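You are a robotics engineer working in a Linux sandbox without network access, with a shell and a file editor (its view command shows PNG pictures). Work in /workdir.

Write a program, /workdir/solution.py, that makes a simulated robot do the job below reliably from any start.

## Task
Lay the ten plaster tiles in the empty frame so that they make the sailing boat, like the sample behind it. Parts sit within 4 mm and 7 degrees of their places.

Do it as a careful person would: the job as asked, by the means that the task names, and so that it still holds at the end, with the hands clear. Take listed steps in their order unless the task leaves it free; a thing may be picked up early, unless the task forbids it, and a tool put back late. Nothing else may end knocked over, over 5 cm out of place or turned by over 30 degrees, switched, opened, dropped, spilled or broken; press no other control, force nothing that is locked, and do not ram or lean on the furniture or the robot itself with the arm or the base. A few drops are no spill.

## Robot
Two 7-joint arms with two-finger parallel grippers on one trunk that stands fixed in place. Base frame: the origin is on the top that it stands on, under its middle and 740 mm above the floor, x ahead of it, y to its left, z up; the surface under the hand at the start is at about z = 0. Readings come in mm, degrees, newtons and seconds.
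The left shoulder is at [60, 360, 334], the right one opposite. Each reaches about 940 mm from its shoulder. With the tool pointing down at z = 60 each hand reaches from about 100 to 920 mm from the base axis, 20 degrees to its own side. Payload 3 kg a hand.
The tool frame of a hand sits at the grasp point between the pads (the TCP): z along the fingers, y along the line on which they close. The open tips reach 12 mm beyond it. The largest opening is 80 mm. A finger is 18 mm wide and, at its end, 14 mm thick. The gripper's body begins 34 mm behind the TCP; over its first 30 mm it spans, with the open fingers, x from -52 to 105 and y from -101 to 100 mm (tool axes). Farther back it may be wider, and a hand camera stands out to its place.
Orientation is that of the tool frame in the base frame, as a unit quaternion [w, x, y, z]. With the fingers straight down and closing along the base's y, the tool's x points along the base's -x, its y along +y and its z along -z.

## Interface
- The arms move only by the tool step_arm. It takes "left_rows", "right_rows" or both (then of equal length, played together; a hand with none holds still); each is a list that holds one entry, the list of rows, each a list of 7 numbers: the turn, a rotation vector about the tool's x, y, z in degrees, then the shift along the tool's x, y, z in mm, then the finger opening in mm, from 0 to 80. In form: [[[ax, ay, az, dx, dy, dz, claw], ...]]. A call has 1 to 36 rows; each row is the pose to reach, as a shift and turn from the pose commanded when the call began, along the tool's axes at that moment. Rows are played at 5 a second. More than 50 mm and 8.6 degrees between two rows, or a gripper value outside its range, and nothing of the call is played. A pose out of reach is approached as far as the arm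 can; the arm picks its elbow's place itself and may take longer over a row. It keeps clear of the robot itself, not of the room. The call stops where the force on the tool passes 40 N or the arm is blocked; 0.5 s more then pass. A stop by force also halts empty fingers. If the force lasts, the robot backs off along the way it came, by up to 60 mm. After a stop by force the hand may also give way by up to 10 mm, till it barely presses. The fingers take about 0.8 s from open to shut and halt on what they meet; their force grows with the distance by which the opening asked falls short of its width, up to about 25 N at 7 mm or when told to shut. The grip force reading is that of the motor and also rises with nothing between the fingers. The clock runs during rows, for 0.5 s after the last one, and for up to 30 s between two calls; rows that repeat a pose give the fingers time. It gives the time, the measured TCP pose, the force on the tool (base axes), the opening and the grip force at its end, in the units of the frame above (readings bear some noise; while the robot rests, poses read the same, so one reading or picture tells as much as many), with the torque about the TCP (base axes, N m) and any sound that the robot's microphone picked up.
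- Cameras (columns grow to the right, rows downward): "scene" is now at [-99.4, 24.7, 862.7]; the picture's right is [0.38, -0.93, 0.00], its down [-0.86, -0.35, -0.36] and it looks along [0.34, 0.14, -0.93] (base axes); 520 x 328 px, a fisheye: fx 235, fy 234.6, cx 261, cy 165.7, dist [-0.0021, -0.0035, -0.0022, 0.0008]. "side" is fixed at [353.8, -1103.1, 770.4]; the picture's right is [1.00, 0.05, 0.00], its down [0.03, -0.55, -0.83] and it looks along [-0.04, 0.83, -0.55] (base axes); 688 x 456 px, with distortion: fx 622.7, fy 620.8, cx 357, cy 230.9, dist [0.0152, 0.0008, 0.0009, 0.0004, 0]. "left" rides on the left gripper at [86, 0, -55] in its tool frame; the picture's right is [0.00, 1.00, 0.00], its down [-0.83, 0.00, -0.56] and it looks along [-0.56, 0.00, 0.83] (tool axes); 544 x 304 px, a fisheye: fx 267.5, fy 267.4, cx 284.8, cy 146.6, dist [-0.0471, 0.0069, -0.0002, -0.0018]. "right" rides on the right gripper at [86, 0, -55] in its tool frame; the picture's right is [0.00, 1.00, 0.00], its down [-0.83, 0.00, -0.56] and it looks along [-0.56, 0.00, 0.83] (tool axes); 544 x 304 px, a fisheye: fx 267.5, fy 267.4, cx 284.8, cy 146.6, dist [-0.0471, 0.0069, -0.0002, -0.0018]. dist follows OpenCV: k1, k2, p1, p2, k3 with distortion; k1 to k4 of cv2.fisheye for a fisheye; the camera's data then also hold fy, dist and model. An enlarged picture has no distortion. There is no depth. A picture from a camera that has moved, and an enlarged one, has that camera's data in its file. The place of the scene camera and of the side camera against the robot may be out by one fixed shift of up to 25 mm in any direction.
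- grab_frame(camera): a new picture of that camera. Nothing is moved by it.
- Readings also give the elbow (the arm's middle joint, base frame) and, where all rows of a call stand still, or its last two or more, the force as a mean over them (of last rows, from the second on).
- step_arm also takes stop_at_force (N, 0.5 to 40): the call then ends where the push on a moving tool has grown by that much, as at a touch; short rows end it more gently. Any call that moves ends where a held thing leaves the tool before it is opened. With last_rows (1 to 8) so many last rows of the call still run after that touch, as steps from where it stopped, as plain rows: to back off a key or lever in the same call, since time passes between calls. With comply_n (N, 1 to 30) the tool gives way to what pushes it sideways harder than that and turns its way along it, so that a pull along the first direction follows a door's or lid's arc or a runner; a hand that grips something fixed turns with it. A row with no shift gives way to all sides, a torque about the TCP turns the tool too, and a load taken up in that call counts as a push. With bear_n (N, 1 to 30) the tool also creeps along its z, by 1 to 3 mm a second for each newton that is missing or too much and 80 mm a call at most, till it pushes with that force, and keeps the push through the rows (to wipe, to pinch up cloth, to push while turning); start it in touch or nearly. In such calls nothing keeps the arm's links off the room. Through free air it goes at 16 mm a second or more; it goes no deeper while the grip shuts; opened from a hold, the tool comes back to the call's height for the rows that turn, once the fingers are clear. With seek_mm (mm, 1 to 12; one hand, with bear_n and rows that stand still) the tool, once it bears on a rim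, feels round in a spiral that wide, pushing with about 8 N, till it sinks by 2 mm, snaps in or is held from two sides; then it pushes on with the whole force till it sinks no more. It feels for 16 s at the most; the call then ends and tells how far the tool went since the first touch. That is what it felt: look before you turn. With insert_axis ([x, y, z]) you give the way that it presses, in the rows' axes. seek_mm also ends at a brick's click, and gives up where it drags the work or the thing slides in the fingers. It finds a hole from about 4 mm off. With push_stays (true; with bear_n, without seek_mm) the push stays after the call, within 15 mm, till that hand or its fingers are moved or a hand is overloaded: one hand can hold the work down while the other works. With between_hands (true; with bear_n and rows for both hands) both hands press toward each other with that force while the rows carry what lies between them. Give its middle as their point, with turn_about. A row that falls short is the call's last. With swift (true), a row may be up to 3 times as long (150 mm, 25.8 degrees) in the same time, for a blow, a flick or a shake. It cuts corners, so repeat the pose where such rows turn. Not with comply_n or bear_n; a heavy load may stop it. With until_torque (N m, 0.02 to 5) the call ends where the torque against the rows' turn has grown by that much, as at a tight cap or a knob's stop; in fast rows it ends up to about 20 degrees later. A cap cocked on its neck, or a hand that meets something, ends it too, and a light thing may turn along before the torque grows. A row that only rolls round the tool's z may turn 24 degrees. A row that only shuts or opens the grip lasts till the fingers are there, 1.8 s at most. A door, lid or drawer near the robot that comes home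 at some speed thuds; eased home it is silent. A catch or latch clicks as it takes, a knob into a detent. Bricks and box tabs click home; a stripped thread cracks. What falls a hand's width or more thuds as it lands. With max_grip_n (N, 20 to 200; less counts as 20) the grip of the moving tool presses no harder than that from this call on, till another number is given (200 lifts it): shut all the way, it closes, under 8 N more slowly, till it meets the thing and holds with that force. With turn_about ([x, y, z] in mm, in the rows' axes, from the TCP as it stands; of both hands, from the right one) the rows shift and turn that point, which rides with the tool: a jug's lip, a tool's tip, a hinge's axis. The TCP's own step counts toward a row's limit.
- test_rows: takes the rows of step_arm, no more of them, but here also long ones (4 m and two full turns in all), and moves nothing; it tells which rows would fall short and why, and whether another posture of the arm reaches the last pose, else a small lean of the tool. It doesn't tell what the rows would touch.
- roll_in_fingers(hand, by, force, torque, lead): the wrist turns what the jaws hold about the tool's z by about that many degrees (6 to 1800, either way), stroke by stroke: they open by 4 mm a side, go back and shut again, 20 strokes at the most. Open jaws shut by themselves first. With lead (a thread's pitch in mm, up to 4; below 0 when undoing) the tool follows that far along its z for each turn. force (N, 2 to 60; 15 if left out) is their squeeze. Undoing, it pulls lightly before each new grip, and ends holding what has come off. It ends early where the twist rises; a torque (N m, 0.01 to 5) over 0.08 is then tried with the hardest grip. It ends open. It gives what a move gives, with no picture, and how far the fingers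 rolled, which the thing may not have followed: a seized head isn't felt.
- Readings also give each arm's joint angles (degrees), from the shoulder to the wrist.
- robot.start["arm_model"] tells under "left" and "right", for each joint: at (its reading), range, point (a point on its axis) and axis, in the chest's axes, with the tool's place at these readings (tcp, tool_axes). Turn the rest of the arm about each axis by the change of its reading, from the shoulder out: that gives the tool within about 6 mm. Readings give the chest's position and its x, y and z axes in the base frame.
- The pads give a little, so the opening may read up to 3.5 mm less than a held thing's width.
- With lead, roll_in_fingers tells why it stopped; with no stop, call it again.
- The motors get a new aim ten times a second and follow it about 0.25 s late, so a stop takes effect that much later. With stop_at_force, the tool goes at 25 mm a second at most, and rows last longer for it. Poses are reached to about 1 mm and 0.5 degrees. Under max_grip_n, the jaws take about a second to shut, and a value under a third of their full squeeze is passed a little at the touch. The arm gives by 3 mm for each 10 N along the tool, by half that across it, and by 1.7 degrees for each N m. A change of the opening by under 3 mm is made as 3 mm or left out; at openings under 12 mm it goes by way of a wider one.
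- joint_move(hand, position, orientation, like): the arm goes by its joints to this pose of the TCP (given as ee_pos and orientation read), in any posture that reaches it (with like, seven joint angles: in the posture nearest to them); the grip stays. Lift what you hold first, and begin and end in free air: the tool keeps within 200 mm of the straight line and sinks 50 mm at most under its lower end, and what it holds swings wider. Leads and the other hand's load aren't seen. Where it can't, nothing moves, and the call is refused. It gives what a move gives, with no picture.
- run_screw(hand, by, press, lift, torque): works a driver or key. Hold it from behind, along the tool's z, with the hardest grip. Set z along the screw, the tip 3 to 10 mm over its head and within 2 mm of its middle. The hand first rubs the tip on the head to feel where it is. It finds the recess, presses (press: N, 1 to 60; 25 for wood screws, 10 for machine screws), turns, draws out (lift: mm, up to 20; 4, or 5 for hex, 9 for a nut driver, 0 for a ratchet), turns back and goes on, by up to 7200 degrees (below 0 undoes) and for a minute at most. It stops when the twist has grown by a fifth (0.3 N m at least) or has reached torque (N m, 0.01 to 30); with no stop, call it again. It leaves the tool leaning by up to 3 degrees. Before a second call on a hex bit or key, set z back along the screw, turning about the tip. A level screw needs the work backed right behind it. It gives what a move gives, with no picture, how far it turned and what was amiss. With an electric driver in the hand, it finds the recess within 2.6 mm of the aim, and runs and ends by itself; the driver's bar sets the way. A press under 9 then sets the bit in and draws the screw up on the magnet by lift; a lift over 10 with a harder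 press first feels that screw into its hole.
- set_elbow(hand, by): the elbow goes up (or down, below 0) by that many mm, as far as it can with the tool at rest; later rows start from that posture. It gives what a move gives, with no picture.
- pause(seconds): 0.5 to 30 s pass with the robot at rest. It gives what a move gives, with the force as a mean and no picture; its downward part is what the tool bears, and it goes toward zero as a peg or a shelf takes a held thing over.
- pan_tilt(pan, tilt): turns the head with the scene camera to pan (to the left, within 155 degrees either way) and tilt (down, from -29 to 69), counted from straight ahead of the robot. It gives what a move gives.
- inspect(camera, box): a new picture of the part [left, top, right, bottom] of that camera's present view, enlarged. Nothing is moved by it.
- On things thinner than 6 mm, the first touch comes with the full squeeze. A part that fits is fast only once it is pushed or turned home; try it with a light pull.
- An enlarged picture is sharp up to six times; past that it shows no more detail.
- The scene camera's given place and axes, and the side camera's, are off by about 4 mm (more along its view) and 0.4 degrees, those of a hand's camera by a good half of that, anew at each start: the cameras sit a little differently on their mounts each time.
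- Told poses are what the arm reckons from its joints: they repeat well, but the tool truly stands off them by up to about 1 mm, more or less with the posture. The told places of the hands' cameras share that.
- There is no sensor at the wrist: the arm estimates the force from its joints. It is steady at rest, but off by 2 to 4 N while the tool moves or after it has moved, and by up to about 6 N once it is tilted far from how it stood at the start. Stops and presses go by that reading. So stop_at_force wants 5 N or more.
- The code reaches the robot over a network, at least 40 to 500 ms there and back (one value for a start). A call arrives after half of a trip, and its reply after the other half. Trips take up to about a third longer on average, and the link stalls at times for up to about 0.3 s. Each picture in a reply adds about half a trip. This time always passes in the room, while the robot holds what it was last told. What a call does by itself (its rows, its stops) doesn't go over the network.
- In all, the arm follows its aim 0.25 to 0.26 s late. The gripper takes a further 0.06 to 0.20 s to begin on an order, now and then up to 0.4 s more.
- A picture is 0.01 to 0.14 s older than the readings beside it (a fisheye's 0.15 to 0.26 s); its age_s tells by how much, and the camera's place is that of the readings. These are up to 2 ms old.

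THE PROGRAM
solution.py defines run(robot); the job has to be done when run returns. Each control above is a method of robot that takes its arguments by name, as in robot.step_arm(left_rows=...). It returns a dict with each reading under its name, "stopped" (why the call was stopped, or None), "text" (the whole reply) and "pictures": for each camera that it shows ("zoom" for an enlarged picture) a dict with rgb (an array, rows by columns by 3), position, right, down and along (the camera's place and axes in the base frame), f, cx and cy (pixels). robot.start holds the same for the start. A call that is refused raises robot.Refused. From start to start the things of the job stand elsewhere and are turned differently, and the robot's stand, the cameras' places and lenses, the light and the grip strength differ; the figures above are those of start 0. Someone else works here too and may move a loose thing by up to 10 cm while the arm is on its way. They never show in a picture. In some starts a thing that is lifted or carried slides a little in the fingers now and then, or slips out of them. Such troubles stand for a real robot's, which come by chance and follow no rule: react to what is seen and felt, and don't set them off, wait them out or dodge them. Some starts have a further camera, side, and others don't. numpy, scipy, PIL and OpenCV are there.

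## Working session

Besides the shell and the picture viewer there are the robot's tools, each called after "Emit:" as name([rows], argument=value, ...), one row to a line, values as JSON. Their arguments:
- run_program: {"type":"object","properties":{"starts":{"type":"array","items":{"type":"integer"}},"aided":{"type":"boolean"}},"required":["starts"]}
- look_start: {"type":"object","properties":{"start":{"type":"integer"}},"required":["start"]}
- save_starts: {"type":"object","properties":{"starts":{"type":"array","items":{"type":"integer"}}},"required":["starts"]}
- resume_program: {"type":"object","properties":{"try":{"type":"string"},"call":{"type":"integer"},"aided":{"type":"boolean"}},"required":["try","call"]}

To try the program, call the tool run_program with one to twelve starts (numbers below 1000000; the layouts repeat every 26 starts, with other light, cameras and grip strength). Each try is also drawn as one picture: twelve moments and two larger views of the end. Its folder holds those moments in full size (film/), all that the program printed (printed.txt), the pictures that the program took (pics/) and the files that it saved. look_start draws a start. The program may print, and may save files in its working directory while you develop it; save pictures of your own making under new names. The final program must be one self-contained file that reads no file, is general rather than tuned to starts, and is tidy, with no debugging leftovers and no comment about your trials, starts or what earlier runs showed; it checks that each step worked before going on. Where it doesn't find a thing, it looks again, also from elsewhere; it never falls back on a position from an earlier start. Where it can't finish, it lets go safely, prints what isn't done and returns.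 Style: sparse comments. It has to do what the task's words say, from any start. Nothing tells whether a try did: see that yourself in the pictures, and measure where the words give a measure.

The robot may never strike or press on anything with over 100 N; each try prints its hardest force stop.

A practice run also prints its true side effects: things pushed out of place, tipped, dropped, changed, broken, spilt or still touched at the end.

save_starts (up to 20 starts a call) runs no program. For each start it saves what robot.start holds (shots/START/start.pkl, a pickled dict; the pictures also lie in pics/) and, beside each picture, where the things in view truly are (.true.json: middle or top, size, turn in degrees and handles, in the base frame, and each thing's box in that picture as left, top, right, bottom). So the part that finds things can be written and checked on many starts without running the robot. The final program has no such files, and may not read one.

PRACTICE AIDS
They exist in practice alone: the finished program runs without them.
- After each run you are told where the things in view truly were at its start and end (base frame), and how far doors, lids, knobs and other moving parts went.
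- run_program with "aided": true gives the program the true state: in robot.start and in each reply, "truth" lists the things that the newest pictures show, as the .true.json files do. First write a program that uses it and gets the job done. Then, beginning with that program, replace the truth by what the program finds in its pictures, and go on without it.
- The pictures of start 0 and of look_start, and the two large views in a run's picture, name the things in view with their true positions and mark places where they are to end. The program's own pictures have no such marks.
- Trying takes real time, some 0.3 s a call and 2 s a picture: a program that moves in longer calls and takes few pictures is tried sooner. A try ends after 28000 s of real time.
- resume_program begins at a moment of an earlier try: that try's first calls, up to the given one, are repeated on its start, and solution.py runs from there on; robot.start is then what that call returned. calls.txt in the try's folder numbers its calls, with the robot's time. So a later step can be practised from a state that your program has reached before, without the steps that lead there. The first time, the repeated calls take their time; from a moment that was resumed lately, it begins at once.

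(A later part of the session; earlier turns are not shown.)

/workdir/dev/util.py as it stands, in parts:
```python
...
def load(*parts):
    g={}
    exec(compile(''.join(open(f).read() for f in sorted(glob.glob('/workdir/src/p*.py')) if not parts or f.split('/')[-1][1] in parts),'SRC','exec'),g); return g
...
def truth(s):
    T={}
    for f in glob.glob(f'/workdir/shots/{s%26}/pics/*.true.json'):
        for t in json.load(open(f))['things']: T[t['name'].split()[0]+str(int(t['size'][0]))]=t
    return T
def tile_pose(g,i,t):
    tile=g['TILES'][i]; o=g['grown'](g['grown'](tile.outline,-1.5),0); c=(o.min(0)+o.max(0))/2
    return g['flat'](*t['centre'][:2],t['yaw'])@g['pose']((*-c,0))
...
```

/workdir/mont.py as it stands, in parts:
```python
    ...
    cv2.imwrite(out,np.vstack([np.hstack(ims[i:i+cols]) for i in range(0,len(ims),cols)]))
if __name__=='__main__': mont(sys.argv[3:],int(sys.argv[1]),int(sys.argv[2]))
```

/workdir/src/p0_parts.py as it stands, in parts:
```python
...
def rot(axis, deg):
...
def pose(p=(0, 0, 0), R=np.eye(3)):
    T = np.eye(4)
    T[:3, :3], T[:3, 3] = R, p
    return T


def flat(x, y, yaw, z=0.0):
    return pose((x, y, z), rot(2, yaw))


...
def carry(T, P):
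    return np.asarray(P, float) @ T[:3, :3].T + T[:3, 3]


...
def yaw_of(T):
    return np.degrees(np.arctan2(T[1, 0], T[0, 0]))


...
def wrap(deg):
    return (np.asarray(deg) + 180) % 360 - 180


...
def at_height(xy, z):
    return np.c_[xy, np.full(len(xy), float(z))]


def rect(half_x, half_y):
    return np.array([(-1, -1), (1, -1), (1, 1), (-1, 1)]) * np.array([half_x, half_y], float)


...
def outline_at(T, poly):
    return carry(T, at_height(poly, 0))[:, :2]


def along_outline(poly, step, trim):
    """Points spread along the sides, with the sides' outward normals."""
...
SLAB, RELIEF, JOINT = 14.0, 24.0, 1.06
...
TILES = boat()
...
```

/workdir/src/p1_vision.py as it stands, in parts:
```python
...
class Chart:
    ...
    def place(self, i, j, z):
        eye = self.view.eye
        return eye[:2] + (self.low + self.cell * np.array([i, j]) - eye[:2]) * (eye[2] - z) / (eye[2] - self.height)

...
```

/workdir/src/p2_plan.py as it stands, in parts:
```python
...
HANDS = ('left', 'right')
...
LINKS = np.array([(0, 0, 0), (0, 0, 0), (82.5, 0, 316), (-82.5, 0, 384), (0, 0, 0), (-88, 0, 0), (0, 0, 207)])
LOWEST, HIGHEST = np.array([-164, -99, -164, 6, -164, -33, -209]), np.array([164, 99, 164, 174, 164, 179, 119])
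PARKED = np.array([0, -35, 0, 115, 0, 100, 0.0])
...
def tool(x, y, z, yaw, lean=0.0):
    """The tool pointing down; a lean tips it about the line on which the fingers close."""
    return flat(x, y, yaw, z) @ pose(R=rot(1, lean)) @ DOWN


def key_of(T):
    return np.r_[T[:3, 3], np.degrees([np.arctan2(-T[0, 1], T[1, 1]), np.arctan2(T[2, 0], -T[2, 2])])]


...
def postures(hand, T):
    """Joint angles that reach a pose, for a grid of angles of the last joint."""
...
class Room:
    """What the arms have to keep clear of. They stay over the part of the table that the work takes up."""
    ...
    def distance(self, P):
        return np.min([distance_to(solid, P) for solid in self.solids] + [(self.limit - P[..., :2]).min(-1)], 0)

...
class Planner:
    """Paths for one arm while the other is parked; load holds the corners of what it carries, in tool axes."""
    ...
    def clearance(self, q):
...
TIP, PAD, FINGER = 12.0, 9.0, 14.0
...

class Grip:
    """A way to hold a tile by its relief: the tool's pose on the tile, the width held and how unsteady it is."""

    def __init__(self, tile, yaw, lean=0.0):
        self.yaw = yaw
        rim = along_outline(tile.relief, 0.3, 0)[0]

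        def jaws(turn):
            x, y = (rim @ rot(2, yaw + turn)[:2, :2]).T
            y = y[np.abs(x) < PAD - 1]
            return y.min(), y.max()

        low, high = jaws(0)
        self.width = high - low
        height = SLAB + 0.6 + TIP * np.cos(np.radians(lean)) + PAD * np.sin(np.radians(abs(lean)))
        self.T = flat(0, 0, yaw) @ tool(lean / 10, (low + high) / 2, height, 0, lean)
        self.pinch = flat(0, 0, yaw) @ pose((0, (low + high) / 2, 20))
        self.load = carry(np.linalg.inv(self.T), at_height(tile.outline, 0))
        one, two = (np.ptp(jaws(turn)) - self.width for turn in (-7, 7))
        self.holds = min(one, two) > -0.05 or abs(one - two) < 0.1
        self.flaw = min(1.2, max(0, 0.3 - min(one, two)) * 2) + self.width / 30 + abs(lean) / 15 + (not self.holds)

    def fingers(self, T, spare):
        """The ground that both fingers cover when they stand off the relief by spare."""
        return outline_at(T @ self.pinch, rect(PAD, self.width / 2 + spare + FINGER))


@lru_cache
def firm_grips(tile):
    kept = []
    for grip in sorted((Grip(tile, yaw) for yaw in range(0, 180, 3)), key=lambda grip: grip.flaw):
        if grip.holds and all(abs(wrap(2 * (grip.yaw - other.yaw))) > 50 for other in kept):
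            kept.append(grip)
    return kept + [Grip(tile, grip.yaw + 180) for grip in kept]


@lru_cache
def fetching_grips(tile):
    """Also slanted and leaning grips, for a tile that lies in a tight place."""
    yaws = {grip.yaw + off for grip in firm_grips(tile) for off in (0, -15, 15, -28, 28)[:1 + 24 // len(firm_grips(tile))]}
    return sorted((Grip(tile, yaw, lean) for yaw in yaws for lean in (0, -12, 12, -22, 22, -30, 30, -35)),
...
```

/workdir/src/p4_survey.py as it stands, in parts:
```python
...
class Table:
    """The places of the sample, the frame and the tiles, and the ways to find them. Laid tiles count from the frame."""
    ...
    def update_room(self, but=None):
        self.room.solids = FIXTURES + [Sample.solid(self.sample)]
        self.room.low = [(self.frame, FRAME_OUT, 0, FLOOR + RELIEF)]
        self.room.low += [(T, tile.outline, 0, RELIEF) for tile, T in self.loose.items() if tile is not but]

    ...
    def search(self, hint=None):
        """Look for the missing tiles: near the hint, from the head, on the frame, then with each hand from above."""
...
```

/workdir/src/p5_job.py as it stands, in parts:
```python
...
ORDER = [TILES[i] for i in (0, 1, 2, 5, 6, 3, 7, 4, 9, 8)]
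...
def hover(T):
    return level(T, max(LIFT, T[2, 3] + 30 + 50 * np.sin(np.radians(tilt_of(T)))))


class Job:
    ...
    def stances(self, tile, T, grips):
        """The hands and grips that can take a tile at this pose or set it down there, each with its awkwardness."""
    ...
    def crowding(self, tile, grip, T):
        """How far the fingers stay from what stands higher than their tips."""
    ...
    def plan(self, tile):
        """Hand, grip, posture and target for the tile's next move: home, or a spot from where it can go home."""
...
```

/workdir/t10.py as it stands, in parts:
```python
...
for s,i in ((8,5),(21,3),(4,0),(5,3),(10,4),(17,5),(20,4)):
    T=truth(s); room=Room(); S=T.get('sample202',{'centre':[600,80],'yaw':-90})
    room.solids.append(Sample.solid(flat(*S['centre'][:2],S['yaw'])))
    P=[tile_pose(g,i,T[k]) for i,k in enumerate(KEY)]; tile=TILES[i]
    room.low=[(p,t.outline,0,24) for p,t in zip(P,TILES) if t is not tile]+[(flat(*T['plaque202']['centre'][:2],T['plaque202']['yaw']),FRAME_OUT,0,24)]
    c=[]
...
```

View /workdir/start0/pics/000_scene.png

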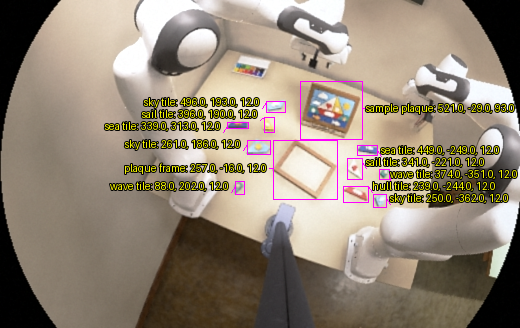

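```bash
cd /workdir; python - <<'E'
import re
s=open('src/p2_plan.py').read()
s=s.replace("np.array([164, 99, 164, 174, 164, 179, 119])","np.array([164, 99, 164, 168, 164, 179, 119])")
old=s[s.index("class Grip:"):]
new='''class Grip:
    """A way to hold a tile by its relief: the tool's pose on the tile, the width held and how unsteady it is."""

    def __init__(self, tile, yaw, lean=0.0):
        self.yaw = yaw
        rim = along_outline(tile.relief, 0.3, 0)[0]

        def jaws(turn):
            x, y = (rim @ rot(2, yaw + turn)[:2, :2]).T
            y = y[np.abs(x) < PAD - 1]
            return y.min(), y.max()

        low, high = jaws(0)
        self.width = high - low
        height = SLAB + 0.6 + TIP * np.cos(np.radians(lean)) + PAD * np.sin(np.radians(abs(lean)))
        self.T = flat(0, 0, yaw) @ tool(lean / 10, (low + high) / 2, height, 0, lean)
        self.pinch = flat(0, 0, yaw) @ pose((0, (low + high) / 2, 20))
        self.load = carry(np.linalg.inv(self.T), at_height(tile.outline, 0))
        one, two = (np.ptp(jaws(turn)) - self.width for turn in (-7, 7))
        self.holds = min(one, two) > -0.05 or abs(one - two) < 0.1
        # A grip that doesn't hold turns the tile as the fingers close.
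        self.least = self.width if self.holds else min(np.ptp(jaws(turn)) for turn in range(-80, 81, 8))
        self.flaw = (min(1.2, max(0, 0.3 - min(one, two)) * 2) + self.width / 30 + abs(lean) / 15
                     + (not self.holds) + (self.width - self.least) / 12)

    def fingers(self, T, spare):
        """The ground that both fingers cover when they stand off the relief by spare."""
        return outline_at(T @ self.pinch, rect(PAD, self.width / 2 + spare + FINGER))


@lru_cache
def firm_grips(tile):
    kept = []
    for grip in sorted((Grip(tile, yaw) for yaw in range(0, 180, 3)), key=lambda grip: grip.flaw):
        if grip.holds and all(abs(wrap(2 * (grip.yaw - other.yaw))) > 50 for other in kept):
            kept.append(grip)
    return kept + [Grip(tile, grip.yaw + 180) for grip in kept]


@lru_cache
def fetching_grips(tile):
    """Also slanted and leaning grips, for a tile that lies in a tight place."""
    yaws = {grip.yaw for grip in firm_grips(tile)} | set(range(0, 360, 10))
    return [Grip(tile, yaw, lean) for yaw in yaws for lean in (0, -12, 12, -22, 22, -30, 30, -37, 37)]
'''
s=s.replace(old,new)
open('src/p2_plan.py','w').write(s)
E
cat > t20.py <<'E'
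# offline planning harness
from dev.util import *
g=load(); g['note']=lambda *a:None; globals().update({k:v for k,v in g.items() if not k.startswith('__')})
def make(s,seed=None):
    T=truth(s); job=Job.__new__(Job)
    class A: pass
    arms=A(); arms.room=Room()
    job.arms=arms; job.table=Table(arms); job.room=arms.room; job.hand=None; job.failed=Counter()
    S=T.get('sample202',{'centre':[600,80],'yaw':-90}); tb=job.table
    tb.sample=flat(*S['centre'][:2],S['yaw']); F=T['plaque202']
    tb.frame=flat(*F['centre'][:2],S['yaw']+wrap(2*(F['yaw']-S['yaw']))/2)
    tb.loose={TILES[i]:tile_pose(g,i,T[k]) for i,k in enumerate(KEY)}
    if seed is not None:
        r=np.random.default_rng(seed)
        for t in tb.loose: tb.loose[t]=tb.loose[t]@flat(*r.normal(size=2)*1.5,r.normal()*2)
    job.room.limit=np.array([tb.sample[0,3]+150,max([510]+[P[1,3]+150 for P in tb.loose.values()])])
    return job
if __name__=='__main__':
  for s in map(int,sys.argv[1:]):
    job=make(s); tb=job.table; out=[]; t0=time.time(); n=0
    while tb.loose and n<20:
        n+=1
        for tile in [t for t in ORDER if t in tb.loose]:
            t=time.time(); way=job.plan(tile)
            P=tb.loose[tile]; d=min(np.hypot(P[0,3]-60,abs(P[1,3])-360),999)
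            if way:
                hand,grip,q,target=way; job.hand=hand
                if target[2,3]>5: del tb.loose[tile]; tb.laid[tile]=tile.home
                else:
                    out.append(f'  relay {TILES.index(tile)} {P[:2,3].round()} d{d:.0f} {hand} yaw {grip.yaw} lean {key_of(grip.T)[4]:.0f} holds {grip.holds} dw {grip.width-grip.least:.0f} q {q.round().astype(int)} -> {target[:2,3]} {time.time()-t:.0f}s'); tb.loose[tile]=target
                break
            out.append(f'  NO PLAN {TILES.index(tile)} {P[:2,3].round()} d{d:.0f} {time.time()-t:.0f}s')
        else: break
    print(s,'left',[TILES.index(t) for t in tb.loose],'moves',n,'%.0fs'%(time.time()-t0)); print('\n'.join(dict.fromkeys(out)),flush=True)
E
export OMP_NUM_THREADS=1; (python t20.py 0 1 2 3 4 5 6 7 8 9 10 11 12 > o1.txt 2>&1 &) ; timeout 560 python t20.py 13 14 15 16 17 18 19 20 21 22 23 24 25 > o2.txt 2>&1; sleep 10; cat o1.txt o2.txt
```

```text
0 left [] moves 11 7s
  relay 3 [ 91. 199.] d164 right yaw 144 lean -12 holds True dw 0 q [ 38  35  43 129 -45  21  -4] -> [190. 175.] 3s
1 left [] moves 13 13s
  relay 0 [343. 412.] d288 right yaw 0 lean 22 holds True dw 0 q [  45   68   37   66  -34   37 -196] -> [435.   0.] 2s
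  relay 6 [488. 370.] d428 left yaw 0 lean 0 holds True dw 0 q [  39   15  -35  150   26   20 -122] -> [ 295. -175.] 5s
  relay 3 [226. 399.] d171 right yaw 180 lean -22 holds True dw 0 q [ 56  63  28  66  -3  51 -82] -> [295. 245.] 2s
2 left [] moves 11 6s
  relay 4 [ 147. -230.] d157 left yaw 90 lean -22 holds True dw 0 q [  52   34   26  117   14   32 -102] -> [ 190. -175.] 3s
3 left [] moves 12 9s
  relay 3 [127. 247.] d131 right yaw 252 lean -30 holds True dw 0 q [ 40  39  41 125  11   8 -72] -> [295. 280.] 3s
  relay 4 [ 113. -212.] d158 left yaw 90 lean -12 holds True dw 0 q [ 70  28  13 125  13  25 -82] -> [ 225. -210.] 2s
4 left [] moves 13 10s
  relay 0 [181. 306.] d132 right yaw 70 lean -30 holds False dw 17 q [ 45  44  35 110  10  16 -72] -> [470. 315.] 2s
  relay 2 [ 279. -258.] d241 left yaw 48 lean 0 holds True dw 0 q [ 59  39  12 102 -12  40 -68] -> [ 400. -280.] 3s
  relay 5 [ 179. -272.] d148 left yaw 90 lean -12 holds True dw 0 q [ 71  35   8 113   8  24 -48] -> [ 190. -175.] 2s
5 left [3] moves 12 16s
  relay 5 [ 218. -384.] d159 left yaw 150 lean -12 holds False dw 4 q [ 46  67  46  70 -37  56 -62] -> [ 225. -210.] 2s
  NO PLAN 3 [157. 274.] d129 2s
  relay 4 [ 151. -247.] d146 left yaw 90 lean -22 holds True dw 0 q [ 49  37  29 114   9  34 -98] -> [ 400. -175.] 2s
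  NO PLAN 3 [157. 274.] d129 1s
6 left [] moves 10 4s

7 left [] moves 13 6s
  relay 0 [292. 260.] d253 right yaw 0 lean 0 holds True dw 0 q [ 63  40   8 101  -7  40 -20] -> [260. 105.] 1s
  relay 5 [ 294. -412.] d239 left yaw 180 lean 12 holds True dw 0 q [  56   66   31   62  -42   51 -138] -> [ 400. -280.] 1s
  relay 4 [ 201. -291.] d157 left yaw 0 lean 37 holds True dw 0 q [ 42  45  40 117  37  -3  98] -> [190.  70.] 2s
8 left [5] moves 12 14s
  NO PLAN 5 [ 149. -259.] d134 1s
  relay 6 [406. 439.] d354 left yaw 0 lean 0 holds True dw 0 q [  -7    4   -5  164    2   12 -100] -> [435. 245.] 0s
  relay 3 [260. 462.] d224 left yaw 144 lean 37 holds True dw 0 q [ 15   2 -34 163 -14  51  -8] -> [365. 210.] 2s
9 left [] moves 15 11s
  relay 0 [419. 506.] d387 left yaw 270 lean 0 holds True dw 0 q [ 41  16 -55 155  40  20 -74] -> [330.   0.] 1s
  relay 1 [424.  63.] d470 right yaw 270 lean -12 holds True dw 0 q [ 65  25 -15 130 -10  18  62] -> [365.   0.] 3s
  relay 5 [ 145. -175.] d204 left yaw 270 lean 0 holds True dw 0 q [ 72  24   8 129  -7  28 -10] -> [295.   0.] 1s
  relay 6 [511. 464.] d463 left yaw 180 lean 0 holds True dw 0 q [  5  16 -16 144  12  21  46] -> [365.  35.] 0s
  relay 7 [226. 392.] d169 right yaw 190 lean -12 holds True dw 0 q [ 50  68  42  63 -31  60 -76] -> [330.   0.] 3s
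10 left [] moves 11 5s
  relay 4 [ 167. -258.] d148 left yaw 90 lean -12 holds True dw 0 q [ 52  39  27 109  -7  38 -92] -> [ 365. -280.] 2s
11 left [] moves 12 6s
  relay 0 [321. 415.] d267 right yaw 0 lean -12 holds True dw 0 q [ 63  65  13  58 -10  47 -14] -> [470. -70.] 2s
  relay 3 [250. 411.] d197 right yaw 144 lean 22 holds True dw 0 q [ 58  65  24  60   0  53 100] -> [365. -70.] 2s
12 left [] moves 10 2s

13 left [] moves 13 10s
  relay 0 [325. 440.] d277 right yaw 180 lean 22 holds True dw 0 q [  59   67   19   60  -17   35 -190] -> [365. 315.] 2s
  relay 5 [ 234. -313.] d181 left yaw 180 lean 0 holds True dw 0 q [ 40  57  46  88 -47  55 -72] -> [260. -70.] 1s
  relay 3 [254. 445.] d212 right yaw 36 lean 37 holds True dw 0 q [ 63  63  16  66  30  34 100] -> [365. 315.] 2s
14 left [] moves 11 7s
  relay 9 [478. 205.] d446 right yaw 150 lean -12 holds True dw 0 q [ 64  45 -10  93  -7  40  78] -> [400. 210.] 4s
15 left [4] moves 11 9s
  relay 3 [159. 266.] d137 right yaw 324 lean -30 holds True dw 0 q [ 51  38  25 125 -19  -5 -16] -> [190. 175.] 3s
  NO PLAN 4 [ 137. -224.] d156 1s
16 left [] moves 11 5s
  relay 5 [ 277. -415.] d224 left yaw 180 lean -12 holds True dw 0 q [ 64  61  15  65 -13  44 -10] -> [ 295. -315.] 2s
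17 left [] moves 14 11s
  relay 0 [431. 406.] d374 left yaw 180 lean 0 holds True dw 0 q [  -4    6   -3  160    1   14 -114] -> [470. 315.] 1s
  relay 2 [ 342. -246.] d304 left yaw 132 lean 0 holds True dw 0 q [ 64  40   1  99  -1  41 -38] -> [ 365. -210.] 1s
  relay 5 [ 150. -250.] d142 left yaw 160 lean -22 holds False dw 2 q [ 68  31  15 125  21   5 -46] -> [ 365. -140.] 2s
  relay 3 [361. 404.] d304 right yaw 324 lean 22 holds True dw 0 q [  70   59   -1   70   -7   29 -162] -> [400.  70.] 4s
18 left [] moves 12 10s
  relay 3 [313. 416.] d259 right yaw 0 lean 12 holds True dw 0 q [  59   66   21   58  -19   48 -192] -> [330. 315.] 3s
  relay 4 [124. -76.] d291 left yaw 90 lean -22 holds True dw 0 q [  56   17   21  140   21   38 -140] -> [ 190. -175.] 3s
19 left [] moves 14 11s
  relay 0 [307. 478.] d274 left yaw 270 lean 37 holds True dw 0 q [  0   8 -18 154 -12  54 -10] -> [330. 315.] 1s
  relay 3 [299. 573.] d320 left yaw 180 lean 0 holds True dw 0 q [ 55  26 -79 164  68  28 -46] -> [400. 315.] 3s
  relay 7 [220. 417.] d170 right yaw 280 lean 30 holds True dw 0 q [62 60 19 71 18 41 98] -> [365. 315.] 2s
  relay 9 [400. 408.] d344 left yaw 90 lean 0 holds True dw 0 q [-92  17  71 162 -53  20 -24] -> [400. 315.] 1s
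20 left [] moves 13 9s
  relay 0 [256. 467.] d223 left yaw 270 lean 30 holds True dw 0 q [ 77  48 -83 163  52  65 -48] -> [400. -35.] 1s
  relay 5 [ 126. -236.] d141 left yaw 270 lean -22 holds True dw 0 q [ 81  29  -1 129 -24   0  24] -> [330. -70.] 2s
  relay 4 [106. -47.] d316 left yaw 90 lean -37 holds True dw 0 q [  47   16   25  144   46   42 -146] -> [400. -35.] 2s
21 left [] moves 11 5s
  relay 3 [164. 274.] d135 right yaw 288 lean -22 holds True dw 0 q [ 49  40  30 109   6  33 -90] -> [260. 175.] 2s
22 left [] moves 12 7s
  relay 3 [223. 555.] d254 left yaw 72 lean 37 holds True dw 0 q [-38   2   0 162 -33  49 -14] -> [330. 280.] 2s
  relay 7 [265. 415.] d212 right yaw 237 lean 22 holds True dw 0 q [ 60  65  19  59   5  52 102] -> [ 365. -105.] 2s
23 left [] moves 10 3s

24 left [] moves 11 5s
  relay 5 [ 186. -279.] d150 left yaw 90 lean -12 holds True dw 0 q [ 54  40  24 107  -6  33 -70] -> [ 260. -210.] 2s
25 left [6] moves 10 6s
  NO PLAN 6 [457. 391.] d398 1s
```

```bash
cd /workdir; cat > t21.py <<'E'
from t20 import *
for s,i in ((5,3),(8,5),(15,4),(25,6)):
    job=make(s); tb=job.table; tile=TILES[i]; tb.update_room(tile); T=tb.loose[tile]
    print(s,i,T[:2,3],yaw_of(T),'sample',tb.sample[:2,3],'frame',tb.frame[:2,3],job.room.limit)
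    res=[]
    for hand,grip in product(HANDS,fetching_grips(tile)):
        pl=Planner(job.room,hand,grip.load); c=[]
        for P in (T,hover(T)):
            q=postures(hand,P@grip.T)
            if not len(q): break
            cl=pl.clearance(q); c.append((cl.max(),q[cl.argmax()]))
        else:
            ld=job.room.distance(carry(T@grip.T,grip.load)).min()
            res.append((min(c[0][0],c[1][0]),hand,grip.yaw,key_of(T@grip.T)[3:].round(),c[0][0].round(),c[1][0].round(),ld.round(),c[0][1].round().astype(int),round(job.crowding(tile,grip,T),1)))
    for r in sorted(res,key=lambda m:-m[0])[:6]: print('   ',*r)
    st=job.stances(tile,T,fetching_grips(tile)); print('  stances',len(st),len(job.stances(tile,T,firm_grips(tile))))
E
OMP_NUM_THREADS=1 python t21.py
```

```text
5 3 [156.65 274.09] -92.0 sample [555. 114.] frame [272. -29.] [705. 510.]
    7.720022712901297 right 260 [168. -30.] 8.0 8.0 8.0 [-140  -54 -142  102   -1   37 -100] 55.2
    7.720022712901212 right 240 [148. -37.] 8.0 8.0 8.0 [-151  -59 -133  111   -6   20  -84] 61.2
    7.720022712901184 right 260 [168. -37.] 8.0 8.0 8.0 [-158  -73 -122  100  -29   43  -86] 55.2
    7.720022712901141 right 270 [178. -37.] 8.0 8.0 8.0 [-135  -54 -148   95   12   49 -118] 53.3
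    7.720022712901098 right 240 [148. -30.] 8.0 8.0 8.0 [-148  -57 -135  110  -17   22  -72] 61.2
    7.720022712901098 right 250 [158. -37.] 8.0 8.0 8.0 [-149  -59 -134  106   -3   30  -94] 58.2
  stances 0 0
8 5 [ 148.75 -259.47] -1.0 sample [598.  85.] frame [292.  78.] [748.   611.73]
    8.204924677397912 left 210 [-151.  -22.] 8.0 8.0 8.0 [-155  -64 -127  109  -49   33  -50] 78.7
    8.20492467739787 left 250 [-111.  -22.] 8.0 8.0 8.0 [-126  -43 -157  120  -20    3  -22] 81.8
    8.204924677397841 left 190 [-171.  -30.] 8.0 8.0 8.0 [-144  -55 -137  105   -8   37  -98] 70.3
    8.204924677397813 left 200 [-161.  -37.] 8.0 8.0 8.0 [-149  -57 -134  109   -1   30  -98] 71.8
    8.204924677397756 left 260 [-101.  -37.] 8.0 8.0 8.0 [-137  -53 -137  123   30  -23  -70] 75.6
    8.204924677397742 left 270 [-91. -37.] 8.0 8.0 8.0 [-124  -48 -151  125   20  -26  -42] 71.3
  stances 0 0
15 4 [ 137.19 -223.86] 57.00000000000001 sample [569.  46.] frame [327. -81.] [719. 510.]
    7.79277624189119 left 340 [37. 37.] 8.0 8.0 8.0 [-147  -49 -136  124   25   11   76] 109.5
    7.792776241891147 left 180 [-123.  -22.] 8.0 8.0 8.0 [-130  -40 -152  127   -5    3  -48] 115.9
    7.792776241891147 left 190 [-113.  -37.] 8.0 8.0 8.0 [-148  -55 -129  129   33  -19  -88] 111.6
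    7.792776241891104 left 160 [-143.  -22.] 8.0 8.0 8.0 [-127  -39 -153  122   17   14  -86] 109.5
    7.79277624189109 left 130 [-173.  -30.] 8.0 8.0 8.0 [-147  -52 -136  113   -8   34 -100] 95.1
    7.79277624189109 left 180 [-123.  -30.] 8.0 8.0 8.0 [-139  -45 -142  128   13   -4  -70] 115.9
  stances 0 0
25 6 [457.13 390.57] -116.00000000000001 sample [573. 145.] frame [352.  95.] [723.   540.57]
    59.0 left 0 [-116.   12.] 59.0 59.0 108.0 [  81   54  -61  148   89   33 -172] 54.3
    59.0 left 10 [-106.   12.] 59.0 59.0 108.0 [  77   49  -58  147   82   28 -158] 49.8
    59.0 left 20 [-96.  22.] 59.0 59.0 108.0 [  86   60  -60  147   77   31 -136] 45.2
    59.0 left 30 [-86.  22.] 59.0 59.0 108.0 [  87   64  -63  146   74   38 -124] 40.8
    59.0 left 30 [-86.  30.] 59.0 59.0 108.0 [  90   67  -61  145   65   36 -114] 40.8
    59.0 left 160 [44.  0.] 59.0 59.0 108.0 [ 75  52 -64 146  85  45 -16] 63.5
  stances 276 2
```

```bash
cd /workdir; python - <<'E'
import glob,re
for f in sorted(glob.glob('runs/01[89]*/log.txt')):
    L=open(f).read().splitlines(); out=[]; name=None; want=False
    for l in L:
        m=re.search(r'\] plan (.{12})',l)
        if m: name=m.group(1)
        if 'seated' in l: want=True
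        if want and 'check '+name in l:
            v=l.split('check '+name)[1].split(); out.append(f'{name[:5]} {v[0]}/{v[1]}'); want=False
    print(f[5:17],'; '.join(out))
E
grep -E 'down|seated|held|grip' runs/019_start2/log.txt | sed 's/  */ /g' | cut -c1-150 | sed -n '25,50p'
```

```text
018_start0/l orang 0.57/0.37; white 0.79/0.19; shell 0.81/0.16; small 0.63/0.32; large 0.67/0.26; star  0.67/0.59; sun s 0.63/0.62; flowe 0.7/0.06; heart 0.68/0.21
019_start1/l orang 0.93/0.62; white 0.95/0.19; shell 0.92/0.17; small 0.81/0.58; large 0.99/0.5; sun s 1.0/0.7; flowe 0.91/0.15; heart 0.97/0.2; star  0.76/0.39
019_start13/ orang 1.0/0.38; white 0.89/0.13; shell 0.83/0.17
019_start2/l orang 1.0/0.42; white 0.98/0.25; shell 0.96/0.19; small 0.94/0.46; large 0.67/0.11; star  1.0/0.67; sun s 0.98/0.74; flowe 0.52/0.07; heart 0.96/0.18; large 1.0/0.15
019_start3/l orang 0.82/0.19; white 0.98/0.24; shell 0.78/0.17; small 0.88/0.38; large 0.99/0.41; star  0.87/0.18; sun s 0.97/0.28; flowe 0.58/0.15; heart 0.84/0.2
019_start4/l orang 0.96/0.49; white 0.99/0.11; shell 1.0/0.26; large 1.0/0.55; star  0.87/0.21; sun s 0.89/0.31; flowe 0.86/0.18; heart 0.71/0.25
019_start5/l orang 1.0/0.69; white 0.92/0.26; shell 0.91/0.15; small 0.83/0.27; large 1.0/0.16; sun s 0.98/0.52; flowe 0.66/0.15; heart 0.99/0.07
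[139 p45 202s] grip 19.3 20.6 [ 0.32 0.04 -0.3 -0.1 -0.06 -0.06] [-0.8, -1.3, 0.4]
[140 p46 202s] gripped 0.99 [ 0.66 -0.64 -0.04 -0.04 -0.04 -0.11] [0.28 0.25 0.24 0.29 0.25 0.46]
[145 p47 211s] held 0.6 [ -0.38 -0.24 -10.85 -0.12 -3.35 1.44] [0.31 0.22 0.62 0.49 0.82 0.5 ] [0.5 0.47 0.53 0.6 ]
[148 p49 214s] held 0.6 [ 0.65 0.95 -2.18 0.06 2.81 -0.58] [0.33 0.29 0.51 0.49 0.81 0.55] [0.51 0.49 0.6 0.56]
[150 p50 217s] down 6.36 [ 0.93 -0.53 6.36 0.23 -0.25 -0.02] [-0.4, 1.0, 2.5]
[152 p51 219s] held 0.72 [ -0.71 -0.24 -10.07 -0. -0.5 0.29] [0.32 0.21 0.6 0.48 0.64 0.44] [0.47 0.6 0.65 0.72]
[154 p52 222s] down 1.39 [-0.55 -0.03 1.39 -0.26 0.08 -0.17] [-1.3, -0.9, 0.3]
[155 p52 223s] seated [ 0.33 0.09 0.4 -0.15 0.09 -0.17] [-2.1, -0.9, 0.9]
[169 p55 245s] grip 17.4 18.45 [-0. -0.28 0. -0.03 -0.11 -0.18] [-1.4, -0.5, 2.6]
[170 p56 245s] gripped 0.89 [ 0.01 -0.82 -0.02 -0.03 0. 1.45] [0.3 0.16 0.28 0.3 0.29 0.93]
[175 p57 253s] held 0.85 [ 0.01 0.72 0.37 0.07 0.28 -0.3 ] [0.39 0.21 0.48 0.48 1.1 0.89] [0.85 0.65 0.54 0.54]
[178 p59 255s] held 0.92 [ 0.01 1.02 0.62 0.11 0.05 -0.39] [0.38 0.19 0.46 0.46 1.02 0.8 ] [0.92 0.34 0.49 0.36]
[180 p60 258s] down 1.37 [ 0.16 -0.36 1.37 0.06 0.22 -0.07] [0.2, -0.2, 0.4]
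[181 p60 260s] seated [ 0.29 -0.32 0.26 0.06 0.22 -0.07] [-2.1, 1.1, 1.6]
[202 p65 296s] grip 27.1 27.33 [ 0.7 -0.21 -0.2 0.26 0.01 -0.13] [-2.5, -0.3, 2.6]
[203 p66 296s] gripped 0.97 [ 0.22 0.41 -0.09 0.05 -0.13 0.01] [0.21 0.11 0.26 0.25 0.27 0.29]
[207 p67 301s] held 0.85 [-0.32 -0.02 -7.14 0.08 -0.09 -3.75] [0.29 0.18 0.49 0.42 0.62 0.32] [0.27 0.26 0.85 0.84]
[210 p69 303s] held 0.86 [-0.25 0.05 -6.73 0.09 -0.44 -3.77] [0.28 0.17 0.47 0.4 0.56 0.31] [0.27 0.75 0.86 0.85]
[212 p70 306s] down 1.48 [ 0.16 0.02 1.48 -0.08 0.08 0.13] [-0.8, -0.1, 0.8]
[213 p70 307s] seated [-0.61 -0.6 -0.01 -0.08 0.08 0.13] [-1.6, 0.2, 0.8]
[227 p73 331s] grip 14.1 19.81 [-0.19 0.21 -0.05 0.08 -0.1 0.25] [-0.5, 1.4, -0.9]
[228 p74 331s] gripped 0.32 [ 0.01 -0.74 -0.01 -0.01 -0. -1.6 ] [0.6 0.28 0.29 0.3 0.3 0.69]
[233 p75 338s] held 0.24 [-0. 0.22 -0.14 0.02 0.36 0.55] [0.39 0.38 0.99 0.49 1.44 0.98] [0.24 0.22 0.22 0.28]
[247 p77 358s] grip 14.1 15.0 [-0.18 0.22 0. 0. 0. 0.06] [0.3, 0.4, 2.1]
[248 p78 358s] gripped 0.87 [ 0.25 0.74 0. 0.01 0.06 -0.67] [0.31 0.28 0.26 0.3 0.25 0.46]
[252 p79 362s] held 0.83 [-0.3 0.29 -0.65 0.08 -0.24 0.77] [0.3 0.3 0.7 0.49 0.63 0.57] [0.83 0.76 0.79 0.67]
```

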